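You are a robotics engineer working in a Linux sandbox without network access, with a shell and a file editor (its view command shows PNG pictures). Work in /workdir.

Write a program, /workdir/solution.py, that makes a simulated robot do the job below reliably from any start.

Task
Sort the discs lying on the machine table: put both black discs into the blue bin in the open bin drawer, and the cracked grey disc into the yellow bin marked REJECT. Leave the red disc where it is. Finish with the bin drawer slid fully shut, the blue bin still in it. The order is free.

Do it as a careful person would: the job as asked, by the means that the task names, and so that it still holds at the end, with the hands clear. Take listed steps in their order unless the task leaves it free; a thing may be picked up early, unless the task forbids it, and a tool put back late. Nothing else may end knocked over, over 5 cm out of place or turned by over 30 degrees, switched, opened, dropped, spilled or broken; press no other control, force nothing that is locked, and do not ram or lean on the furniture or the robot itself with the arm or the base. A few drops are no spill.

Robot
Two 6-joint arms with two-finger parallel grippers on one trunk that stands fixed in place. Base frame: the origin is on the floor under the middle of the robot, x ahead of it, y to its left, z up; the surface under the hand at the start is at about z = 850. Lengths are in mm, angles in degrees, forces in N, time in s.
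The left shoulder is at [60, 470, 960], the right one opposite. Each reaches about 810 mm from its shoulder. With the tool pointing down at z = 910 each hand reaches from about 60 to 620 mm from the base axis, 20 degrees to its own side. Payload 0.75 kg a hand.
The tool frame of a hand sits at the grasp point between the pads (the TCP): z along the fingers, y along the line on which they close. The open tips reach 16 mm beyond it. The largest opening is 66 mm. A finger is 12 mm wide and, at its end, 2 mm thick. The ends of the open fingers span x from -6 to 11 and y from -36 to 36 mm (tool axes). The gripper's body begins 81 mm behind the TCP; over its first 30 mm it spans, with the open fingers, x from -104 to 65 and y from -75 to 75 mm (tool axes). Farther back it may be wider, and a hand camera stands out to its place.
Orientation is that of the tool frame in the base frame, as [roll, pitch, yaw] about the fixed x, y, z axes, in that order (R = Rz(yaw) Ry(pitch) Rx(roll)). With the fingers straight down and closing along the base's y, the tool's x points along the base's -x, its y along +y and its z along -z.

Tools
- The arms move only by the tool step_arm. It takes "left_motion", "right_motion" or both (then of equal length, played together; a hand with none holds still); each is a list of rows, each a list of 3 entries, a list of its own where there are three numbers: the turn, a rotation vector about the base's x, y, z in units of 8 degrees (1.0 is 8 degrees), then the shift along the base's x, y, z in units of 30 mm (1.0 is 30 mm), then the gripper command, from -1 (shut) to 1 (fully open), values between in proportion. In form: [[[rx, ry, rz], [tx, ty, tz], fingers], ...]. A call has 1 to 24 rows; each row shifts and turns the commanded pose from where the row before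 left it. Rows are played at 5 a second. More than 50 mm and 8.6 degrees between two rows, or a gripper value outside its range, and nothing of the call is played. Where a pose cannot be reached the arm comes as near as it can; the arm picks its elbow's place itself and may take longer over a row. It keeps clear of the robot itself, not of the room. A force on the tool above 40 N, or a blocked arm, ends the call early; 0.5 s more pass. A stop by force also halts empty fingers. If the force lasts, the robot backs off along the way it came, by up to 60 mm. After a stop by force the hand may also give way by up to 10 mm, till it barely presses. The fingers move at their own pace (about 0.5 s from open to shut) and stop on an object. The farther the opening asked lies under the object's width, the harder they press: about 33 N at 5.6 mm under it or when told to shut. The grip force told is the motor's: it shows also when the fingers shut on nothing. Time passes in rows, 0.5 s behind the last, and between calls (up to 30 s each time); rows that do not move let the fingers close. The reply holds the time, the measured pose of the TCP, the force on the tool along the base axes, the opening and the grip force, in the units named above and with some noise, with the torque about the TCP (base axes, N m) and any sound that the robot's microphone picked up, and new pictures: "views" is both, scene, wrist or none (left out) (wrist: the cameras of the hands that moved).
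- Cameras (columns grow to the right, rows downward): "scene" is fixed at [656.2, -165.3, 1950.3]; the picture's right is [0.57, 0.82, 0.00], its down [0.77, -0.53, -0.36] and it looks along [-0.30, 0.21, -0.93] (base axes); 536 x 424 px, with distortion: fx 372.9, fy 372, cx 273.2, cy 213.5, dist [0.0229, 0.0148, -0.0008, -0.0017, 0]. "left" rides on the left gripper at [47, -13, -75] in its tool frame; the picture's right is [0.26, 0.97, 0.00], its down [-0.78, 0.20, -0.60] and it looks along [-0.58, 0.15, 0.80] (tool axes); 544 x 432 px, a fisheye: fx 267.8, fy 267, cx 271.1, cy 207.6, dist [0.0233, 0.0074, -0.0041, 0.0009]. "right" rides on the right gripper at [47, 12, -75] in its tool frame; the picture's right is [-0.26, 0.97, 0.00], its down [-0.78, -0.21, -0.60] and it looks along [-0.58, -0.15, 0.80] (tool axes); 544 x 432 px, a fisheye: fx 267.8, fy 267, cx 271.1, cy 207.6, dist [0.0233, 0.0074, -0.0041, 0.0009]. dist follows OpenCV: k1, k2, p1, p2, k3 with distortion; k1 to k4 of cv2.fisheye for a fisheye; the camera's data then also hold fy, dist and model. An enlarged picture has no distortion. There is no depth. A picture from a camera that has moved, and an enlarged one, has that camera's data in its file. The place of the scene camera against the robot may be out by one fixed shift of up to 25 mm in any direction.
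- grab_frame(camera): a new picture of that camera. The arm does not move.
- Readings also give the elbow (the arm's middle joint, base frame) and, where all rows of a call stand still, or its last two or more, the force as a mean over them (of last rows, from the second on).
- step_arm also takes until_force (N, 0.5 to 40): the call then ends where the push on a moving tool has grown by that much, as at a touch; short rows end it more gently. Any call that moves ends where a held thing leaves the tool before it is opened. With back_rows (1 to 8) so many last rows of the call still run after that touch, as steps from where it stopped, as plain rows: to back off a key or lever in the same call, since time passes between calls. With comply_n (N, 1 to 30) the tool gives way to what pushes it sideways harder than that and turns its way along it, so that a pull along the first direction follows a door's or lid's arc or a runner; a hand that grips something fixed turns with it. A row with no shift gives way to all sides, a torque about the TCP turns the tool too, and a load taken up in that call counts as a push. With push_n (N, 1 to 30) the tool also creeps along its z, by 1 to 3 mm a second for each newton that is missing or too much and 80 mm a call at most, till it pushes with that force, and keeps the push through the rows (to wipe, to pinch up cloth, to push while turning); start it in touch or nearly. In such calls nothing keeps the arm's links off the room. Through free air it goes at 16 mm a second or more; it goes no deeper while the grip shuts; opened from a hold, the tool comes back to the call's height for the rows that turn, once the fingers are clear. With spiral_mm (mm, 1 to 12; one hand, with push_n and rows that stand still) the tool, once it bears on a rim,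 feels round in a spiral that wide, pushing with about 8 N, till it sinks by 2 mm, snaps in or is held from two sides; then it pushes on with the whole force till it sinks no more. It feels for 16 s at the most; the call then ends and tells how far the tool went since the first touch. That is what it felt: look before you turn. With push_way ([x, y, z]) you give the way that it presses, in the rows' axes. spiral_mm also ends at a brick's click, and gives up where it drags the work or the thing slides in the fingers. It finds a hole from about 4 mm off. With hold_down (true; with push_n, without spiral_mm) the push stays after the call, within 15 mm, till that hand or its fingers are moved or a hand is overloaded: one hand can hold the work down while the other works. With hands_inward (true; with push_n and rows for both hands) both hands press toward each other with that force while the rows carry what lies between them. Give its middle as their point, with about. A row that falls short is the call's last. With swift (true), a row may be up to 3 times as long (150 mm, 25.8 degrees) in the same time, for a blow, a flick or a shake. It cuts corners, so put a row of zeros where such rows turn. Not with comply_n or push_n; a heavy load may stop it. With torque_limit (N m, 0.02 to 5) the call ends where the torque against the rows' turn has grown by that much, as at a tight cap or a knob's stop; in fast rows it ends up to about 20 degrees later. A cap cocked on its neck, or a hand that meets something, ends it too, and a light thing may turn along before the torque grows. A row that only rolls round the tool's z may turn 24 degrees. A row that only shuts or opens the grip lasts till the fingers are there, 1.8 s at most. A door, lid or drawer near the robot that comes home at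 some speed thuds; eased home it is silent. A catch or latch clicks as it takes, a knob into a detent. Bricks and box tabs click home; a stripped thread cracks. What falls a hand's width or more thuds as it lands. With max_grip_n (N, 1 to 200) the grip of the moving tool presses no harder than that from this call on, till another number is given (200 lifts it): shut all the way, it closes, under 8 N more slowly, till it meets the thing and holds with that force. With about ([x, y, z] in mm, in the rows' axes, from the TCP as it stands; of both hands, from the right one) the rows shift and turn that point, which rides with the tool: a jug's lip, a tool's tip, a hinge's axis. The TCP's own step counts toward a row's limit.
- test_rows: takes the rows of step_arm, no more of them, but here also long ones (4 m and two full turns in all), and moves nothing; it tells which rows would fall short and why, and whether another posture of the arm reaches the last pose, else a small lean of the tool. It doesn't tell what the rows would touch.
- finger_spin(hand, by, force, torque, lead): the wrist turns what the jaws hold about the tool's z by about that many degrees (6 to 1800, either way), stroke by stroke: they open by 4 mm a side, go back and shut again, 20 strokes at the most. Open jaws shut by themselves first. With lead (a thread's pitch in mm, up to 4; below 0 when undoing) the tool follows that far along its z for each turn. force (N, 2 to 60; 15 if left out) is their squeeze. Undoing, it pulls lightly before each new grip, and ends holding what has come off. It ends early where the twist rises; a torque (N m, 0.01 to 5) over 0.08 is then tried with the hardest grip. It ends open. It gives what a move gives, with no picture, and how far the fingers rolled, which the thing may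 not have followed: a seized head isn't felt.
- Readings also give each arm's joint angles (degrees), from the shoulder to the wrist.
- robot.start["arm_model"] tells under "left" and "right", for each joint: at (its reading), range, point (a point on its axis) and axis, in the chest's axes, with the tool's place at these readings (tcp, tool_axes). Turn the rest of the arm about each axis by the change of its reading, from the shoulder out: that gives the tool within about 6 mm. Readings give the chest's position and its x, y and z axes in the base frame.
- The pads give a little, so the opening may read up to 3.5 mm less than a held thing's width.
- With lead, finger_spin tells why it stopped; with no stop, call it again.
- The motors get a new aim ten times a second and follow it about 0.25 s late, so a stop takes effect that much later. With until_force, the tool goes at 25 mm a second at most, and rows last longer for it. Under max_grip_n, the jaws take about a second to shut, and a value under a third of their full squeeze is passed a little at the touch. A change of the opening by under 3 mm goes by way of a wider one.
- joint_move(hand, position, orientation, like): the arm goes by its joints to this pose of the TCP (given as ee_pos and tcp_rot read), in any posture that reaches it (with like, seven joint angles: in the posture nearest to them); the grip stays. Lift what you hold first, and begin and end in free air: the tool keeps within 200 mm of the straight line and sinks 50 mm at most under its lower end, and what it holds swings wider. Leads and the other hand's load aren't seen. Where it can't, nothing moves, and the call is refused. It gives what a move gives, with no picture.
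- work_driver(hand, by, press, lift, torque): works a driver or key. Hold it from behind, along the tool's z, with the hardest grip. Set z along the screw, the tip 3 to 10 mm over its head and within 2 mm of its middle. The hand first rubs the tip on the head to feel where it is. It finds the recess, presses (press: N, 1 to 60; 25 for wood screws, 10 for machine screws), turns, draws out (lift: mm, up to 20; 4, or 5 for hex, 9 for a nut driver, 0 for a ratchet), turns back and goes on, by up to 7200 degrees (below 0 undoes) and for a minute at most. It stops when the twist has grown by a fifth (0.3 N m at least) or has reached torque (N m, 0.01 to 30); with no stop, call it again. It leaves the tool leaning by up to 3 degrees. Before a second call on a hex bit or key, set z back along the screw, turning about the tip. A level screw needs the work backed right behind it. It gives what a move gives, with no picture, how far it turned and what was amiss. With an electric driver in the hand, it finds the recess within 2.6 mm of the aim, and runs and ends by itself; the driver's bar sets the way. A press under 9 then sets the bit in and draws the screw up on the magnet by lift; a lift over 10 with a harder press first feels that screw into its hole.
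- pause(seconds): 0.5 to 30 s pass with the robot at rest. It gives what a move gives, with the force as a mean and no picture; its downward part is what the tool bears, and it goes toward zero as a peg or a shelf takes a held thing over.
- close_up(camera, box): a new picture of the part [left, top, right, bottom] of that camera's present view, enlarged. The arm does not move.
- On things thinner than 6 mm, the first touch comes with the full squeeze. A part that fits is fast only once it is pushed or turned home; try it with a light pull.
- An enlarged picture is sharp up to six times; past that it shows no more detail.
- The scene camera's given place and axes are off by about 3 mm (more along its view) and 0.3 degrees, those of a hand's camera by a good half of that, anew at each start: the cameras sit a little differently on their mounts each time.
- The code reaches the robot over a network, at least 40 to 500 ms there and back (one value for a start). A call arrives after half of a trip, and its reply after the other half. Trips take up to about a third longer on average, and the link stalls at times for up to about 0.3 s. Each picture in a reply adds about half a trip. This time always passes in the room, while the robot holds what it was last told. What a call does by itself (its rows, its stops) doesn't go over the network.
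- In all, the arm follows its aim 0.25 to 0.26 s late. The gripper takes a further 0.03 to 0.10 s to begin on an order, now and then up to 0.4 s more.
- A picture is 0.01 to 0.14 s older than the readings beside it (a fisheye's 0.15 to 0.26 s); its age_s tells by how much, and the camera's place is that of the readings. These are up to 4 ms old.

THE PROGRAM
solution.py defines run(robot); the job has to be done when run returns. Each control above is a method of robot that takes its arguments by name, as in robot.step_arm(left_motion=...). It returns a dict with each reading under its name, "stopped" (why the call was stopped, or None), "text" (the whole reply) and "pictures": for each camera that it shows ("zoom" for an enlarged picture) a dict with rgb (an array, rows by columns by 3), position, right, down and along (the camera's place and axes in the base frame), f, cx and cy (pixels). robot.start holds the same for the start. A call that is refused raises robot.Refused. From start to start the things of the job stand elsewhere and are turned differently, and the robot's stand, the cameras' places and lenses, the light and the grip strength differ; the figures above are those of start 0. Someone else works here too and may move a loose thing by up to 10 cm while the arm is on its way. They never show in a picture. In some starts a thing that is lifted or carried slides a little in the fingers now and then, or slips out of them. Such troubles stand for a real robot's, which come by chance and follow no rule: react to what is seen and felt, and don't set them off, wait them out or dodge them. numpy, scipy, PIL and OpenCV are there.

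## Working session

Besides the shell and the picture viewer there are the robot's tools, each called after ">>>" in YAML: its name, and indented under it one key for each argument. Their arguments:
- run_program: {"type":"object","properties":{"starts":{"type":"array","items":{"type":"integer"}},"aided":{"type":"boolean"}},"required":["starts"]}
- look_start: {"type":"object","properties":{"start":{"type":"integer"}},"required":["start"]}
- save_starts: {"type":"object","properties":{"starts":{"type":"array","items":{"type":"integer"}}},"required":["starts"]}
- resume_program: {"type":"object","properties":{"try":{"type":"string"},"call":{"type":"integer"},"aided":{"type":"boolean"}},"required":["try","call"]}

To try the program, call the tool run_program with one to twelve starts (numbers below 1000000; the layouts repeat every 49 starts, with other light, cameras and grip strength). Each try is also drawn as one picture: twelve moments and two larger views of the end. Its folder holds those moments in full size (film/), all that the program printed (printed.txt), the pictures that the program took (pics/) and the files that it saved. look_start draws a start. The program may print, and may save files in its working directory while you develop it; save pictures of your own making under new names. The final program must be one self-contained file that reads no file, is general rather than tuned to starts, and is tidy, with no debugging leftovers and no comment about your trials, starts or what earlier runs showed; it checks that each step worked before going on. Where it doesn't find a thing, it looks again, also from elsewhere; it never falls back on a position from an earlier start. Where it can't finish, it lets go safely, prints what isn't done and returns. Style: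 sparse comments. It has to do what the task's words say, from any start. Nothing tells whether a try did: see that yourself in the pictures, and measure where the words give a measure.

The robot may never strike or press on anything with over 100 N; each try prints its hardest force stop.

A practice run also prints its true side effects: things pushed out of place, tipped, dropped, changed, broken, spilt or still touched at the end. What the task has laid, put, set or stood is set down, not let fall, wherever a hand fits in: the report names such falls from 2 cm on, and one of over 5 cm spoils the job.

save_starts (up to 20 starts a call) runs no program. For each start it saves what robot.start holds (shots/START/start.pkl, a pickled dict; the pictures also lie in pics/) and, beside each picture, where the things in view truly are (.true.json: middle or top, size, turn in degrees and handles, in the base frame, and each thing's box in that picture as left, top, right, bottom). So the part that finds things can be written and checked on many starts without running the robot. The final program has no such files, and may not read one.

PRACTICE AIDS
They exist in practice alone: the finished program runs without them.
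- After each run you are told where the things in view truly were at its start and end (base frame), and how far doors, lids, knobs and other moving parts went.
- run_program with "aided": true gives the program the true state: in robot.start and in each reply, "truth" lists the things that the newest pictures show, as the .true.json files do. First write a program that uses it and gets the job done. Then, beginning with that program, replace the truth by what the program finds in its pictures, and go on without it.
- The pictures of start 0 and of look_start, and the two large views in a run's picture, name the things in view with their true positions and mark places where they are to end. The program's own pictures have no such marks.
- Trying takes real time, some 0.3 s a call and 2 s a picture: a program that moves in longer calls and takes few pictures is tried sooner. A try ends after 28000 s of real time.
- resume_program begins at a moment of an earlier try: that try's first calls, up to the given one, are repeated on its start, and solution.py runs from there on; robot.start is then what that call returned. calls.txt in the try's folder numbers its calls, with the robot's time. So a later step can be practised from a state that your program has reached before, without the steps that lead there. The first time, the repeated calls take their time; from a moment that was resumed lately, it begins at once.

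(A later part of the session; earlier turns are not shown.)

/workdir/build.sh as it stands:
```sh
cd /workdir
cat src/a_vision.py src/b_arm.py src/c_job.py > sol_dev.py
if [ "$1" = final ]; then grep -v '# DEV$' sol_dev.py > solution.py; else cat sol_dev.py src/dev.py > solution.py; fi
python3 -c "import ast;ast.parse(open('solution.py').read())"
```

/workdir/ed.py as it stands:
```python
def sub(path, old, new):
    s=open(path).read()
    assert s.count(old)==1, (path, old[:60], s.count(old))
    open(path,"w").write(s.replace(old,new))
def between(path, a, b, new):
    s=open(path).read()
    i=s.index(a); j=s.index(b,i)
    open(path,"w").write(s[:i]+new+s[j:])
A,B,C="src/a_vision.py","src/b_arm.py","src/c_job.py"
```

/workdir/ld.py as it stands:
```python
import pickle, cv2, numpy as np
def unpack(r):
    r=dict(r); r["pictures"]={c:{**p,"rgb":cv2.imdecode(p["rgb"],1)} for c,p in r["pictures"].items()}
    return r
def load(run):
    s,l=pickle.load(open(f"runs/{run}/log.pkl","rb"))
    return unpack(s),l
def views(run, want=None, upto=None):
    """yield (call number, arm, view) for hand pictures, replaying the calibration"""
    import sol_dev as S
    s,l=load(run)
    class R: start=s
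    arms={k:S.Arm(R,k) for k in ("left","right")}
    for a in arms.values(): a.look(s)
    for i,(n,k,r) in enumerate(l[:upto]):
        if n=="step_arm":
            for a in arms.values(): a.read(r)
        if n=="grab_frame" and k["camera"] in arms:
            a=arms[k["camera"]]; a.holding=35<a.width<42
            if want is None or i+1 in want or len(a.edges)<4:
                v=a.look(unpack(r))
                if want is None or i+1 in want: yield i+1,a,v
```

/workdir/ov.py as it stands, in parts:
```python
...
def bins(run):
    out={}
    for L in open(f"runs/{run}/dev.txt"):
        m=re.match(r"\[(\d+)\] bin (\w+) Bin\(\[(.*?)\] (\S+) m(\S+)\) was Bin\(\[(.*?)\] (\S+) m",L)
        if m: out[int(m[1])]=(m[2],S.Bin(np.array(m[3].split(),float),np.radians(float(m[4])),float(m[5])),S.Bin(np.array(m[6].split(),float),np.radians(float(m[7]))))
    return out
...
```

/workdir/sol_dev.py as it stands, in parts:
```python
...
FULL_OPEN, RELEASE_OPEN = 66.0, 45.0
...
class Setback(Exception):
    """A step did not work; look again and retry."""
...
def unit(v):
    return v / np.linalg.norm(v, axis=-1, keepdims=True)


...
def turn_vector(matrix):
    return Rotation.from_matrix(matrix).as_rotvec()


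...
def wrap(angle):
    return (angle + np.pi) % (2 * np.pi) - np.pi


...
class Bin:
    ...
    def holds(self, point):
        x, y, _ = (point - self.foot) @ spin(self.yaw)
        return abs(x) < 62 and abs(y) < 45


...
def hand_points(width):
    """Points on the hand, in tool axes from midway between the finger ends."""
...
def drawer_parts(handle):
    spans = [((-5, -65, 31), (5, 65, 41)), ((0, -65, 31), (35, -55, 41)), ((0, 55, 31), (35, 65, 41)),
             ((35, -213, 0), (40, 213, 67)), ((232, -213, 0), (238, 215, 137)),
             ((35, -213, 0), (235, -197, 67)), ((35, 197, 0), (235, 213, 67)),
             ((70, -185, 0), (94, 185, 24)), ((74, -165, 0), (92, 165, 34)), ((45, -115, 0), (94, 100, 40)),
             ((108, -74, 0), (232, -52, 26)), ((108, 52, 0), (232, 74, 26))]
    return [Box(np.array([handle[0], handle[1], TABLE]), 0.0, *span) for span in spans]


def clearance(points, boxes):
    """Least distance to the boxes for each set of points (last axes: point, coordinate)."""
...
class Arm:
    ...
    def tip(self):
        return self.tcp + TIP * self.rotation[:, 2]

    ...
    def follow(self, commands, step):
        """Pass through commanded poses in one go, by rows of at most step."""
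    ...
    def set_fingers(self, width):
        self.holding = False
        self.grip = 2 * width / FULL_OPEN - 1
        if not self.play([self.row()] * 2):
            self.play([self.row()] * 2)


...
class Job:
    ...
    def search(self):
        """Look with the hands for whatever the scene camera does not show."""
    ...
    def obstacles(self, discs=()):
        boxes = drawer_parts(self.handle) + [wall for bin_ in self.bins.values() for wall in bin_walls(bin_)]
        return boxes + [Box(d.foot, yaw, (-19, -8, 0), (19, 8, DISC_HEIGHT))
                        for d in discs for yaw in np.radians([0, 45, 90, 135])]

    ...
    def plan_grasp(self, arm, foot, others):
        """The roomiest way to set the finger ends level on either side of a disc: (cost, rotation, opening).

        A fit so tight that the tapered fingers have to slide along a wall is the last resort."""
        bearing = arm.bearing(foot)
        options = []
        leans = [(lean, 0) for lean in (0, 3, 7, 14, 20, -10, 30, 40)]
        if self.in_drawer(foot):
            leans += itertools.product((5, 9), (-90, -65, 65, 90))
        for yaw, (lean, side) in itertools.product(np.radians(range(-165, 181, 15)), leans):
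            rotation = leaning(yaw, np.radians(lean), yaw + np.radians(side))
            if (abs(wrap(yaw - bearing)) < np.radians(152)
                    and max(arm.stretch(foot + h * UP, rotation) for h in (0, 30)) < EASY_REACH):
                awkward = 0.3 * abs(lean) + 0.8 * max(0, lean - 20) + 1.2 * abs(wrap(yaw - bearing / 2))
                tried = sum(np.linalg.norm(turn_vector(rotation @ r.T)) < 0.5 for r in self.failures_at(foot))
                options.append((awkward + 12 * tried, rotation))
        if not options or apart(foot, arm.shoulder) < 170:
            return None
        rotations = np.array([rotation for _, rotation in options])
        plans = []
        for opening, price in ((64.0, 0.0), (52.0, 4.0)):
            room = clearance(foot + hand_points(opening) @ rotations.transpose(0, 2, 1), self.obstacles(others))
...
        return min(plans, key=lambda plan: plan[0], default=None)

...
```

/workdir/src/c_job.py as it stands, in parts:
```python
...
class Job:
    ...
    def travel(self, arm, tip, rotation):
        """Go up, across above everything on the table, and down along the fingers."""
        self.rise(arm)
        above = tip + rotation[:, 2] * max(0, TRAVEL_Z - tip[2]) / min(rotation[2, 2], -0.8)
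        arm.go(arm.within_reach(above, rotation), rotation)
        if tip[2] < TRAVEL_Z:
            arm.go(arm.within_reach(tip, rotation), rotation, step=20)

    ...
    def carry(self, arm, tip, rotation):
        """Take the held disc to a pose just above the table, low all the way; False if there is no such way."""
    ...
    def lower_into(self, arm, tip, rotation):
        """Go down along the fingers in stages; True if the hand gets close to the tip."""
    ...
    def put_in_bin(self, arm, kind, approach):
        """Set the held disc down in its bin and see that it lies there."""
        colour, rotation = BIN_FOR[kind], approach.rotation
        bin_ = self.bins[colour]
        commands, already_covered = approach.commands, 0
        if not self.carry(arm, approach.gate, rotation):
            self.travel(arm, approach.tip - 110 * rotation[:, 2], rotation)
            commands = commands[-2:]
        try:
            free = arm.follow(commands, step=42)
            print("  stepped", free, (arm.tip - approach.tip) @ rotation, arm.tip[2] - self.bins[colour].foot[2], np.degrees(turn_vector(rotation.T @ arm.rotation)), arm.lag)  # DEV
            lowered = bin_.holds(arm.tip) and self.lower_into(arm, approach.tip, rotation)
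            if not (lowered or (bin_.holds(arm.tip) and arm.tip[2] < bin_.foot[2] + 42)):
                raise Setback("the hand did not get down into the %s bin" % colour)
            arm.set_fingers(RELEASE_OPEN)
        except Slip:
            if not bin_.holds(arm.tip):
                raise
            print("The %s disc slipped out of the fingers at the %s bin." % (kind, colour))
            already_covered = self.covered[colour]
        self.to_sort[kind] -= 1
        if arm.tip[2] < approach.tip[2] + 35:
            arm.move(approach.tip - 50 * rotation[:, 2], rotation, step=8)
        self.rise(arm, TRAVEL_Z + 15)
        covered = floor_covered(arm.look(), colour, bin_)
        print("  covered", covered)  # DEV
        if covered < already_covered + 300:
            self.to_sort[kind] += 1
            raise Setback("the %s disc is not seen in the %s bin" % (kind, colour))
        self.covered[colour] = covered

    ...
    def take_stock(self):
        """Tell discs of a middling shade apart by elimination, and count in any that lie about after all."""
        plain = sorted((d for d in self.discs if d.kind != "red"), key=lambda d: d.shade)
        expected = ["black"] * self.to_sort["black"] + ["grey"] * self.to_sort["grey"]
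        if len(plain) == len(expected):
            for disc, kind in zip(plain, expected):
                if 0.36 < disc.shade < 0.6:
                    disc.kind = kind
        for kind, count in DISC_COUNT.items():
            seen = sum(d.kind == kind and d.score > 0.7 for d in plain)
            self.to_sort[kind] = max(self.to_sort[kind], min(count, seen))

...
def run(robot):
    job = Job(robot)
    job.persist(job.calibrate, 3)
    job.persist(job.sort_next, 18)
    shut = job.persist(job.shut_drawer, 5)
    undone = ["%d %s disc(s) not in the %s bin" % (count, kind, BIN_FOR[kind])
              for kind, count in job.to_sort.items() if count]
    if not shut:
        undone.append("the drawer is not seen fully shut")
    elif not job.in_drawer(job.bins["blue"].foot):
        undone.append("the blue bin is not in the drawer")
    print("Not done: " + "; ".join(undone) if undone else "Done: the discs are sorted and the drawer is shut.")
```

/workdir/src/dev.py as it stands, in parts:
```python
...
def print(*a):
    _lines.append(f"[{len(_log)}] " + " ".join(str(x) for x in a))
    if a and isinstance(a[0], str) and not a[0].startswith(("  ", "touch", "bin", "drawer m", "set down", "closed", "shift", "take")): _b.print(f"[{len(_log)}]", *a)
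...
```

>>> resume_program:
  try: "014_start51"
  call: 163

```text
start 51: the program ran to its end; ended at 715 s after 265 calls; force stops 1, the hardest at 40 N; side effects: none; picture: runs/017_start51/film.png
truly, at the start (base frame, mm): black disc middle [440.0, -7.0, 852.0], turned -177.0 degrees; blue bin middle [663.0, 287.0, 902.0], turned -90.0 degrees; black disc middle [468.0, 282.0, 852.0], turned -167.0 degrees; grey disc middle [302.0, -3.0, 852.0], turned -78.0 degrees; parts bin middle [366.0, -202.0, 889.0], turned -65.0 degrees; bin drawer middle [649.0, 150.0, 884.0], slid to 170.0 (shut 0.0, open 170.0); red disc middle [362.0, 434.0, 852.0], turned -90.0 degrees
truly, at the end (base frame, mm): black disc middle [839.0, 285.0, 872.0], turned -3.0 degrees; blue bin middle [828.0, 288.0, 902.0], turned -90.0 degrees; black disc middle [839.0, 293.0, 867.0], turned 111.0 degrees; grey disc middle [350.0, -291.0, 855.0], turned -164.0 degrees; parts bin middle [357.0, -293.0, 889.0], turned -59.0 degrees; bin drawer middle [819.0, 150.0, 884.0], slid to -0.0 (shut 0.0, open 170.0); red disc middle [362.0, 434.0, 852.0], turned -90.0 degrees
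truly, parts that move: bin drawer slides from 0 (shut) to 170 (open) mm: 170 at the start, 0 to 170 on the way, -0 at the end; suction pen button slides from 0 (shut) to 3 (open) mm: -0 at the start, -0 to -0 on the way, -0 at the end; top machine drawer slides from 0 (shut) to 360 (open) mm: 0 at the start, 0 to 0 on the way, 0 at the end; second cupboard door turns from 0 (shut) to 110 (open) degrees: 0 at the start, 0 to 0 on the way, 0 at the end; upper locking lever turns from 0 (shut) to 42 (open) degrees: -0 at the start, -0 to -0 on the way, -0 at the end; lower locking lever turns from 0 (shut) to 36 (open) degrees: 0 at the start, 0 to 0 on the way, 0 at the end
[253] STOP stopped in row 1 (left hand): the force on the tool passed its limit at 40 N (the readings are from after the stop); the commanded pose is now the mea
[263] Not done: 1 black disc(s) not in the blue bin
```

```bash
cd /workdir && grep -E "spot|take|Look|touch|closed|route|stepped|lower|covered" runs/017_start51/dev.txt | cut -c1-200 | tail -28; python3 - <<'E'
from ed import *
sub(B,'''((70, -185, 0), (94, 185, 24)), ((74, -165, 0), (92, 165, 34)), ((45, -115, 0), (94, 100, 40)),''','''((74, -185, 0), (92, 185, 24)), ((45, -115, 0), (94, 80, 40)),''')
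E
bash build.sh; cat > t17.py <<'E'
from ld import *
import sol_dev as S, numpy as np
np.set_printoptions(precision=2,suppress=True,linewidth=200)
s,l=load("014_start51")
class R: start=s
j=S.Job(R)
j.handle=np.array([497.,150,886]); j.bins={"blue":S.Bin(np.array([663,287,862.]),0.0),"yellow":S.Bin(np.array([356,-290.,850]),0.55)}
import sys
for x in (505,512,553,557,561,566,572,580):
  out=[]
  for y in range(250,330,8):
    foot=np.array([x,y,862. if x>540 else 850])
    p=j.plan_grasp(j.left,foot,[])
    if p is None: out.append("      --       "); continue
    room=S.clearance(foot+S.hand_points(p[2])@p[1].T,j.obstacles())
    r=p[1]; out.append("%4.0f/%2.0f/%2.0f %4.1f"%(np.degrees(np.arctan2(-r[1,0],-r[0,0])),np.degrees(np.arccos(-r[2,2])),p[2],room))
  print(x,"|".join(out))
E
python3 t17.py
```

```text
[41]   spot [grey([299.   1. 858.] 0.48 s0.76)]
[45]   spot [grey([299.   1. 856.] 0.77 s0.69)]
[55]   spot [grey([299.   1. 856.] 0.87 s0.56)]
[55] touch miss [ 1.5 -0.6  1. ] tilt [-0.1 -0.2  0.3] foot [298.7   1.1 851. ] lag [ 0.4  0.6 -0.8]
[56] closed 38.8
[57]   route 13 [298.06   0.16 850.1 ] [ 332.58 -178.2   874.  ]
[67]   stepped True [ -1.76  -0.9  -36.58] 41.77016736318808 [ 0.12  0.12 -0.26] [ 0.77  1.57 -3.88]
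[68]   lower 20 [0.1 0.9 2.5] [0.  0.1 0. ] [-0.1  1.  -1.4]
[69]   lower 9 [ 1.   0.8 -1.5] [-0.2  0.2  0.2] [-0.2 -0.2 -2.9]
[70]   lower 0 [-0.1  0.1  0.4] [ 0.  -0.2 -0.2] [-0.4 -0.2 -2.5]
[75]   covered 1317
[82] take left black [554.2 305. ] direct
[87]   lower 75 [-0.8 -0.8  3.5] [ 0.4 -0.2  0.7] [4.3 2.7 7.5]
[88]   lower 52 [-1.5  1.4 -6.9] [-0.7 -0.  -0.1] [5.3 4.3 0.6]
[89]   lower 34 [-1.4 -4.3  2.4] [0.4 0.3 0. ] [8.6 5.7 4.1]
[90]   lower 20 [ 1.5 -1.6  1.3] [ 0.2  0.1 -0.1] [9.6 4.2 5.9]
[91]   lower 9 [ 0.2  2.3 -0.7] [-0.3 -0.2 -0.2] [7.7 4.  4.5]
[92]   lower 0 [-0.7  0.9 -0.5] [-0.1 -0.1 -0.1] [7.  4.6 3.7]
[99]   spot [black([558. 307. 870.] 0.54 s0.30)]
[114] touch miss [-4.9 -1.  -1.7] tilt [ 0.8 -1.4 -0.7] foot [558.4 306.9 864.6] lag [  0.6   5.4 -13.1]
[127] touch miss [-3.6 -0.6 -2. ] tilt [ 0.5 -1.2 -0.6] foot [558.4 306.9 864.6] lag [ 2.9  4.9 -8. ]
[128] closed 38.7
[129]   route None [562.81 304.49 866.3 ] [483.37 294.5  874.  ]
[134]   stepped True [  0.84  -0.45 -27.45] 39.67285705662391 [ 0.11 -0.08  0.05] [7.35 3.78 4.06]
[135]   lower 20 [ 0.3 -0.6  1.4] [0.2 0.1 0.1] [7.4 3.4 5.6]
[136]   lower 9 [-1.1  2.6 -3.4] [-0.7 -0.3  0.2] [6.2 4.6 1.7]
[137]   lower 0 [-1.1  3.5 -5.3] [-0.7 -0.2  0.1] [ 4.7  5.8 -4.4]
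[143]   covered 1579
505   -0/ 7/64  0.9| -30/30/52  4.2| -15/20/52  6.4|  -0/14/52 11.5|  -0/20/52 17.8|  -0/20/64 19.3|  -0/20/64 19.3|  -0/20/64 19.3|  -0/20/64 19.3|  -0/20/64 19.3
512   90/ 0/64  6.9|  90/ 0/64  7.0| -90/ 0/64  7.0| -90/ 0/64  7.0|  -0/20/64 12.4|  -0/20/64 12.5|  -0/20/64 12.5|  -0/20/64 12.5|  -0/20/64 12.5|  -0/20/64 12.5
553       --       |      --       |   0/ 5/52 -0.7|  -0/ 0/52  1.0|  -0/ 0/64  1.0|  -0/ 0/52  1.0|  -0/ 5/52 -0.7|      --       |      --       |      --       
557  -90/ 0/64 -1.7|  90/10/64 -1.3|   0/ 5/52  0.3|   0/ 5/64  1.5|  -0/ 0/64  1.8|  -0/ 5/64  1.5|  -0/ 5/52  1.5| -90/ 0/64 -1.3| -90/10/64 -1.3| -75/ 5/64 -1.5
561 -105/ 5/64 -1.7| -90/ 5/64 -1.8|   0/ 5/52 -0.1|  -0/ 3/52  2.5|  -0/ 3/64  2.5|  -0/ 3/52  2.5|  -0/ 5/52 -0.1|  -0/ 9/52 -0.6| 105/ 5/64 -1.9| -75/ 9/64 -2.0
566       --       |      --       |  -0/ 7/52 -1.9|  -0/ 7/64 -1.9|  -0/ 7/64 -1.9|  -0/ 7/64 -1.9|  -0/ 7/52 -1.9|      --       |      --       |      --       
572       --       |      --       |      --       |      --       |      --       |      --       |      --       |      --       |      --       |      --       
580       --       |      --       |      --       |      --       |      --       |      --       |      --       |      --       |      --       |      --       
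```

```bash
cd /workdir && python3 - <<'E'
from ed import *
sub(C,'''            room = clearance(foot + hand_points(opening) @ rotations.transpose(0, 2, 1), self.obstacles(others))
            plans += [(awkward + price + np.interp(gap, [-2, 0, 1, 16], [150, 130, 30, 0]), rotation, opening)
                      for (awkward, rotation), gap in zip(options, room) if gap > -2]
''','''            between = np.array([[0, y, -h] for y in np.linspace(-opening / 2, opening / 2, 17) for h in (20, 36)])
            room, inside = (clearance(foot + points @ rotations.transpose(0, 2, 1), self.obstacles(others))
                            for points in (hand_points(opening), between))
            plans += [(awkward + price + np.interp(gap, [-2, 0, 1, 16], [150, 130, 30, 0]), rotation, opening)
                      for (awkward, rotation), gap, free in zip(options, room, inside > 0) if free and gap > -2]
''')
E
bash build.sh; python3 t17.py; cat > t18.py <<'E'
import re,glob,sys
from ld import *
import sol_dev as S, numpy as np
np.set_printoptions(precision=2,suppress=True,linewidth=200)
s,l=load("014_start51")
class R: start=s
num=lambda t: np.array([float(x) for x in re.findall(r"-?\d+\.?\d*",t)])
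for f in sorted(glob.glob("runs/01[2-4]*/dev.txt")):
    j=S.Job(R); seen=set()
    for line in open(f):
        m=re.search(r"survey \[(.*?)\] \{'blue': Bin\(\[(.*?)\] (\S+) .*'yellow': Bin\(\[(.*?)\] (\S+) ",line)
        if m:
            j.handle=num(m[1]); j.bins={"blue":S.Bin(num(m[2]),np.radians(float(m[3]))),"yellow":S.Bin(num(m[4]),np.radians(float(m[5])))}
        m=re.search(r"step over \[(.*?)\] \[\[.*\]\] \[(.*?)\]",line)
        if m:
            gate,mouth=num(m[1]),num(m[2])
            col="blue" if j.bins["blue"].holds(mouth) else "yellow"
            d=S.unit((gate-mouth)*[1,1,0]); ang=np.degrees(np.arctan2(d[1],d[0]))
            if col=="blue":
                if abs(ang)<175: print(f[5:16],"blue off axis",round(ang))
                continue
            if col in seen: continue
            seen.add(col)
            p=mouth*[1,1,0]+[0,0,850]
            while j.bins[col].holds(p) or S.clearance((p+S.HELD_DISC*[1,1,-1])[None],j.obstacles())[0]<0.5: p=p+d
            res=[]
            for k in (0,8,16,28):
                q=p+k*d
                res.append("/".join("%3.0f"%pl[0] if (pl:=j.plan_grasp(a,q,[])) else " --" for a in j.arms))
            print(f[5:16],j.bins[col].foot[:2],"dir in bin %4.0f"%np.degrees(S.wrap(np.radians(ang)-j.bins[col].yaw)),"  ".join(res))
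E
python3 t18.py
```

```text
505   -0/ 7/64  0.9| -30/30/52  4.2| -15/20/52  6.4|  -0/14/52 11.5|  -0/20/52 17.8|  -0/20/64 19.3|  -0/20/64 19.3|  -0/20/64 19.3|  -0/20/64 19.3|  -0/20/64 19.3
512  -30/40/52  2.7| -30/40/52  2.7|  -0/14/52  3.8|  -0/20/52 10.8|  -0/20/64 12.4|  -0/20/64 12.5|  -0/20/64 12.5|  -0/20/64 12.5|  -0/20/64 12.5|  -0/20/64 12.5
553       --       |      --       |   0/ 5/52 -0.7|  -0/ 0/52  1.0|  -0/ 0/64  1.0|  -0/ 0/52  1.0|  -0/ 5/52 -0.7|      --       |      --       |      --       
557       --       |      --       |   0/ 5/52  0.3|   0/ 5/64  1.5|  -0/ 0/64  1.8|  -0/ 5/64  1.5|  -0/ 5/52  1.5|  -0/ 9/52 -1.1|      --       |      --       
561       --       |      --       |   0/ 5/52 -0.1|  -0/ 3/52  2.5|  -0/ 3/64  2.5|  -0/ 3/52  2.5|  -0/ 5/52 -0.1|  -0/ 9/52 -0.6|      --       |      --       
566       --       |      --       |  -0/ 7/52 -1.9|  -0/ 7/64 -1.9|  -0/ 7/64 -1.9|  -0/ 7/64 -1.9|  -0/ 7/52 -1.9|      --       |      --       |      --       
572       --       |      --       |      --       |      --       |      --       |      --       |      --       |      --       |      --       |      --       
580       --       |      --       |      --       |      --       |      --       |      --       |      --       |      --       |      --       |      --       
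012_start10 [ 427.3 -126.3] dir in bin  -20  --/ 19  141/  6   48/  4   24/  1
012_start13 [482.  -73.2] dir in bin -175  28/ 15   17/  6   17/  5    6/  1
012_start14 [ 449.4 -220.4] dir in bin   29  28/  3   28/  3   28/  2   18/  2
012_start15 [ 410.6 -195. ] dir in bin  -82  29/ 16   18/  7   18/  5   18/  3
012_start16 [ 450.6 -290.9] dir in bin  -79  --/ 23   --/  7   --/  4   --/  2
012_start18 [ 434.1 -442.7] dir in bin  177  --/ 14   --/  5   --/  4   --/  2
012_start19 [ 408.5 -260.8] dir in bin  172  --/ 14   29/  5   28/  4   28/  2
012_start20 [ 348.2 -391.6] dir in bin -164  --/ 15   --/  3   --/  3   --/  3
012_start9/ [ 402.4 -173.9] dir in bin  -12  20/ 21    6/  7    6/  6    4/  4
013_start21 [ 447.2 -228.4] dir in bin   72  --/ 16   --/  6   --/  5   --/  2
013_start23 [ 463.5 -186.3] dir in bin  172  32/ 15   18/  5   18/  5   17/  2
013_start24 [ 366.9 -147.3] dir in bin  180  43/  6   19/ 10   19/  1   18/  1
013_start25 [ 480.4 -306.2] dir in bin  171  --/ 11   --/  5   --/  4   --/  1
013_start27 [ 570.1 -196.1] dir in bin -180  --/  8   --/  5   --/  2   --/  0
013_start28 [ 455.2 -401.9] dir in bin  -78  --/ 26   --/ 12   --/  7   --/  3
013_start29 [ 456.9 -350.2] dir in bin  -19  --/ 10   --/  7   --/  5   --/  2
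013_start31 [ 385.5 -217.9] dir in bin -165  --/ 14   --/  3   --/  3   --/  2
013_start32 [ 447.3 -223.2] dir in bin -180  --/ 30   --/ 15   --/  6   --/  1
013_start34 [ 464.5 -298.3] dir in bin    5  --/ 19   --/  8   --/  6   --/  3
014_start49 [ 356.2 -136.8] dir in bin   -5  24/ 27    8/ 11    6/  6    3/  9
014_start50 [480.8 -35.5] dir in bin -176  20/ --    7/ --    5/ --    2/ --
014_start51 [ 365.1 -200.4] dir in bin  174  --/ 15   --/  6   --/  4   --/  0
014_start52 [ 485.1 -310.5] dir in bin   64  --/ 15   --/  7   --/  5   --/  2
014_start53 [ 369.5 -157. ] dir in bin -172  --/  9   --/  3   --/  2   52/  0
014_start54 [ 359.8 -353.7] dir in bin  167  --/ 11   --/  6   --/  5   --/  1
014_start55 [ 492.6 -431.2] dir in bin    2  --/ 13   --/  6   --/  4   --/  1
014_start56 [ 378.3 -261.8] dir in bin   80  --/ 22   --/  7   29/  6   28/  4
014_start57 [ 428.9 -467.5] dir in bin   -2  --/ 18   --/  8   --/  6   --/  3
014_start58 [ 405.8 -169.8] dir in bin  -72  --/ 20  165/ 24   52/ 16   50/ 16
014_start59 [ 426.1 -120.5] dir in bin  -80  22/ 25    7/ 10    5/  6    3/  4
014_start60 [ 444.2 -412.5] dir in bin  171  --/ 12   --/  5   --/  4   --/  1
```

```bash
cd /workdir && for f in runs/01[1-4]*/dev.txt; do awk -v f=$f '/covered/{last=NR} {L[NR]=$0} END{for(i=last+1;i<=NR;i++) if (L[i]~/survey/ && L[i]~/(black|grey)\(/) {s=L[i]; sub(/.*\} /,"",s); print f, s}}' $f; done; grep -h covered runs/01[1-4]*/dev.txt | awk '{print $3}' | sort -n | tr '\n' ' '
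```

```text
runs/012_start16/dev.txt [red([358. 221. 855.] 0.94), grey([732. 278. 867.] 0.61)]
runs/012_start21/dev.txt [red([411. 397. 855.] 0.92), black([ 404. -108.  855.] 0.84)]
runs/012_start21/dev.txt [red([411. 397. 855.] 0.92), black([ 404. -108.  855.] 0.84)]
runs/012_start21/dev.txt [red([411. 397. 855.] 0.92), black([ 404. -108.  855.] 0.84)]
runs/012_start21/dev.txt [red([411. 397. 855.] 0.92), black([ 404. -108.  855.] 0.85)]
runs/012_start21/dev.txt [red([411. 397. 855.] 0.92), black([ 404. -108.  855.] 0.84)]
runs/012_start21/dev.txt [red([411. 397. 855.] 0.92), black([ 404. -108.  855.] 0.85)]
runs/012_start21/dev.txt [red([411. 397. 855.] 0.92), black([ 404. -108.  855.] 0.84)]
runs/012_start21/dev.txt [red([411. 397. 855.] 0.92), black([ 404. -108.  855.] 0.84)]
runs/013_start23/dev.txt [red([439. 403. 855.] 0.95 s1.30), grey([739. 298. 867.] 0.63 s0.84)]
runs/013_start24/dev.txt [red([361. 483. 855.] 0.95 s0.84), grey([736. 278. 867.] 0.64 s0.80)]
runs/014_start51/dev.txt [red([360. 432. 855.] 0.94 s0.60), black([555. 298. 867.] 0.69 s0.22)]
runs/014_start51/dev.txt [red([360. 432. 855.] 0.94 s0.60), black([555. 300. 867.] 0.69 s0.22)]
runs/014_start51/dev.txt [red([360. 432. 855.] 0.94 s0.60), black([724. 300. 867.] 0.71 s0.12)]
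runs/014_start58/dev.txt [red([322. 398. 855.] 0.94 s1.19), grey([574. 286. 867.] 0.62 s0.93)]
runs/014_start59/dev.txt [red([366. 469. 855.] 0.95 s0.85), grey([739. 287. 867.] 0.61 s0.74)]
runs/014_start60/dev.txt [red([358. 260. 855.] 0.94 s1.07), grey([742. 279. 867.] 0.57 s0.92), grey([772. 101. 867.] 0.55 s1.33)]
1142 1145 1166 1167 1175 1179 1181 1185 1186 1186 1188 1188 1188 1189 1189 1189 1192 1192 1195 1195 1197 1197 1198 1200 1200 1201 1204 1205 1205 1206 1207 1207 1208 1211 1212 1215 1220 1220 1220 1225 1241 1244 1253 1255 1258 1267 1270 1270 1271 1272 1275 1276 1277 1278 1279 1280 1296 1300 1304 1306 1316 1333 1338 1340 1340 1341 1341 1348 1365 1386 1389 1400 1401 1412 1412 1413 1416 1417 1420 1436 1453 1458 1459 1465 1465 1467 1476 1486 1502 1513 1522 1535 1552 1566 1586 1596 1606 1608 1622 1647 1666 1698 1704 1720 1787 2135 
```

```bash
cd /workdir && python3 - <<'E'
from ed import *
between(C,'''        commands, already_covered = approach.commands, 0
''','''        self.to_sort[kind] -= 1
        if arm.tip[2] < approach''','''        commands, covered_before = approach.commands, self.covered[colour]
        at_gate = self.carry(arm, approach.gate, rotation)
        try:
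            if not at_gate:
                self.travel(arm, approach.tip - 110 * rotation[:, 2], rotation)
                commands = commands[-2:]
            free = arm.follow(commands, step=42)
            print("  stepped", free, (arm.tip - approach.tip) @ rotation, arm.tip[2] - self.bins[colour].foot[2], np.degrees(turn_vector(rotation.T @ arm.rotation)), arm.lag)  # DEV
            # Once it is within the walls, the disc can only end in the bin, though perhaps on top of another.
            covered_before = 0
            lowered = bin_.holds(arm.tip) and self.lower_into(arm, approach.tip, rotation)
            if not (lowered or (bin_.holds(arm.tip) and arm.tip[2] < bin_.foot[2] + 42)):
                raise Setback("the hand did not get down into the %s bin" % colour)
            arm.set_fingers(RELEASE_OPEN)
        except Slip:
            if not bin_.holds(arm.tip):
                raise
            print("The %s disc slipped out of the fingers at the %s bin." % (kind, colour))
''')
sub(C,"covered < already_covered + 300","covered < covered_before + 300")
sub(C,"seen = sum(d.kind == kind and d.score > 0.7 for d in plain)","seen = sum(d.kind == kind for d in plain)")
sub(C,'"%d %s disc(s) not in the %s bin"','"%d %s disc(s) not seen in the %s bin"')
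E
grep -n "def put_in_bin" -A42 src/c_job.py; cat ed.py; bash build.sh
```

```text
433:    def put_in_bin(self, arm, kind, approach):
434-        """Set the held disc down in its bin and see that it lies there."""
435-        colour, rotation = BIN_FOR[kind], approach.rotation
436-        bin_ = self.bins[colour]
437-        commands, covered_before = approach.commands, self.covered[colour]
438-        at_gate = self.carry(arm, approach.gate, rotation)
439-        try:
440-            if not at_gate:
441-                self.travel(arm, approach.tip - 110 * rotation[:, 2], rotation)
442-                commands = commands[-2:]
443-            free = arm.follow(commands, step=42)
444-            print("  stepped", free, (arm.tip - approach.tip) @ rotation, arm.tip[2] - self.bins[colour].foot[2], np.degrees(turn_vector(rotation.T @ arm.rotation)), arm.lag)  # DEV
445-            # Once it is within the walls, the disc can only end in the bin, though perhaps on top of another.
446-            covered_before = 0
447-            lowered = bin_.holds(arm.tip) and self.lower_into(arm, approach.tip, rotation)
448-            if not (lowered or (bin_.holds(arm.tip) and arm.tip[2] < bin_.foot[2] + 42)):
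449-                raise Setback("the hand did not get down into the %s bin" % colour)
450-            arm.set_fingers(RELEASE_OPEN)
451-        except Slip:
452-            if not bin_.holds(arm.tip):
453-                raise
454-            print("The %s disc slipped out of the fingers at the %s bin." % (kind, colour))
455-        self.to_sort[kind] -= 1
456-        if arm.tip[2] < approach.tip[2] + 35:
457-            arm.move(approach.tip - 50 * rotation[:, 2], rotation, step=8)
458-        self.rise(arm, TRAVEL_Z + 15)
459-        covered = floor_covered(arm.look(), colour, bin_)
460-        print("  covered", covered)  # DEV
461-        if covered < covered_before + 300:
462-            self.to_sort[kind] += 1
463-            raise Setback("the %s disc is not seen in the %s bin" % (kind, colour))
464-        self.covered[colour] = covered
465-
466-    def free_spot(self, arm):
467-        """A clear place on the table for a disc, within easy reach of the other arm too."""
468-        spots = np.array([[x, y, TABLE] for x in self.handle[0] - np.arange(70, 215, 15) for y in range(-150, 151, 15)])
469-        room = clearance(spots[:, None] + 30 * UP * np.array([[0], [1]]), self.obstacles(self.discs))
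470-        cost = [max(apart(s, a.shoulder) for a in self.arms) + 4 * max(0, 85 - r) for s, r in zip(spots, room)]
471-        for spot in spots[np.argsort(cost)[:30]]:
472-            plan = self.plan_grasp(arm, spot, self.discs)
473-            if plan:
474-                return spot, plan[1]
475-        raise Setback("there is no free place on the table")
def sub(path, old, new):
    s=open(path).read()
    assert s.count(old)==1, (path, old[:60], s.count(old))
    open(path,"w").write(s.replace(old,new))
def between(path, a, b, new):
    s=open(path).read()
    i=s.index(a); j=s.index(b,i)
    open(path,"w").write(s[:i]+new+s[j:])
A,B,C="src/a_vision.py","src/b_arm.py","src/c_job.py"
```

```bash
cd /workdir && python3 - <<'E'
from ed import *
sub(C,"            free = arm.follow(commands, step=42)\n","            arm.follow(commands, step=42)\n")
sub(C,'print("  stepped", free,','print("  stepped", not arm.blocked,')
E
bash build.sh
```

```text
(no output)
```

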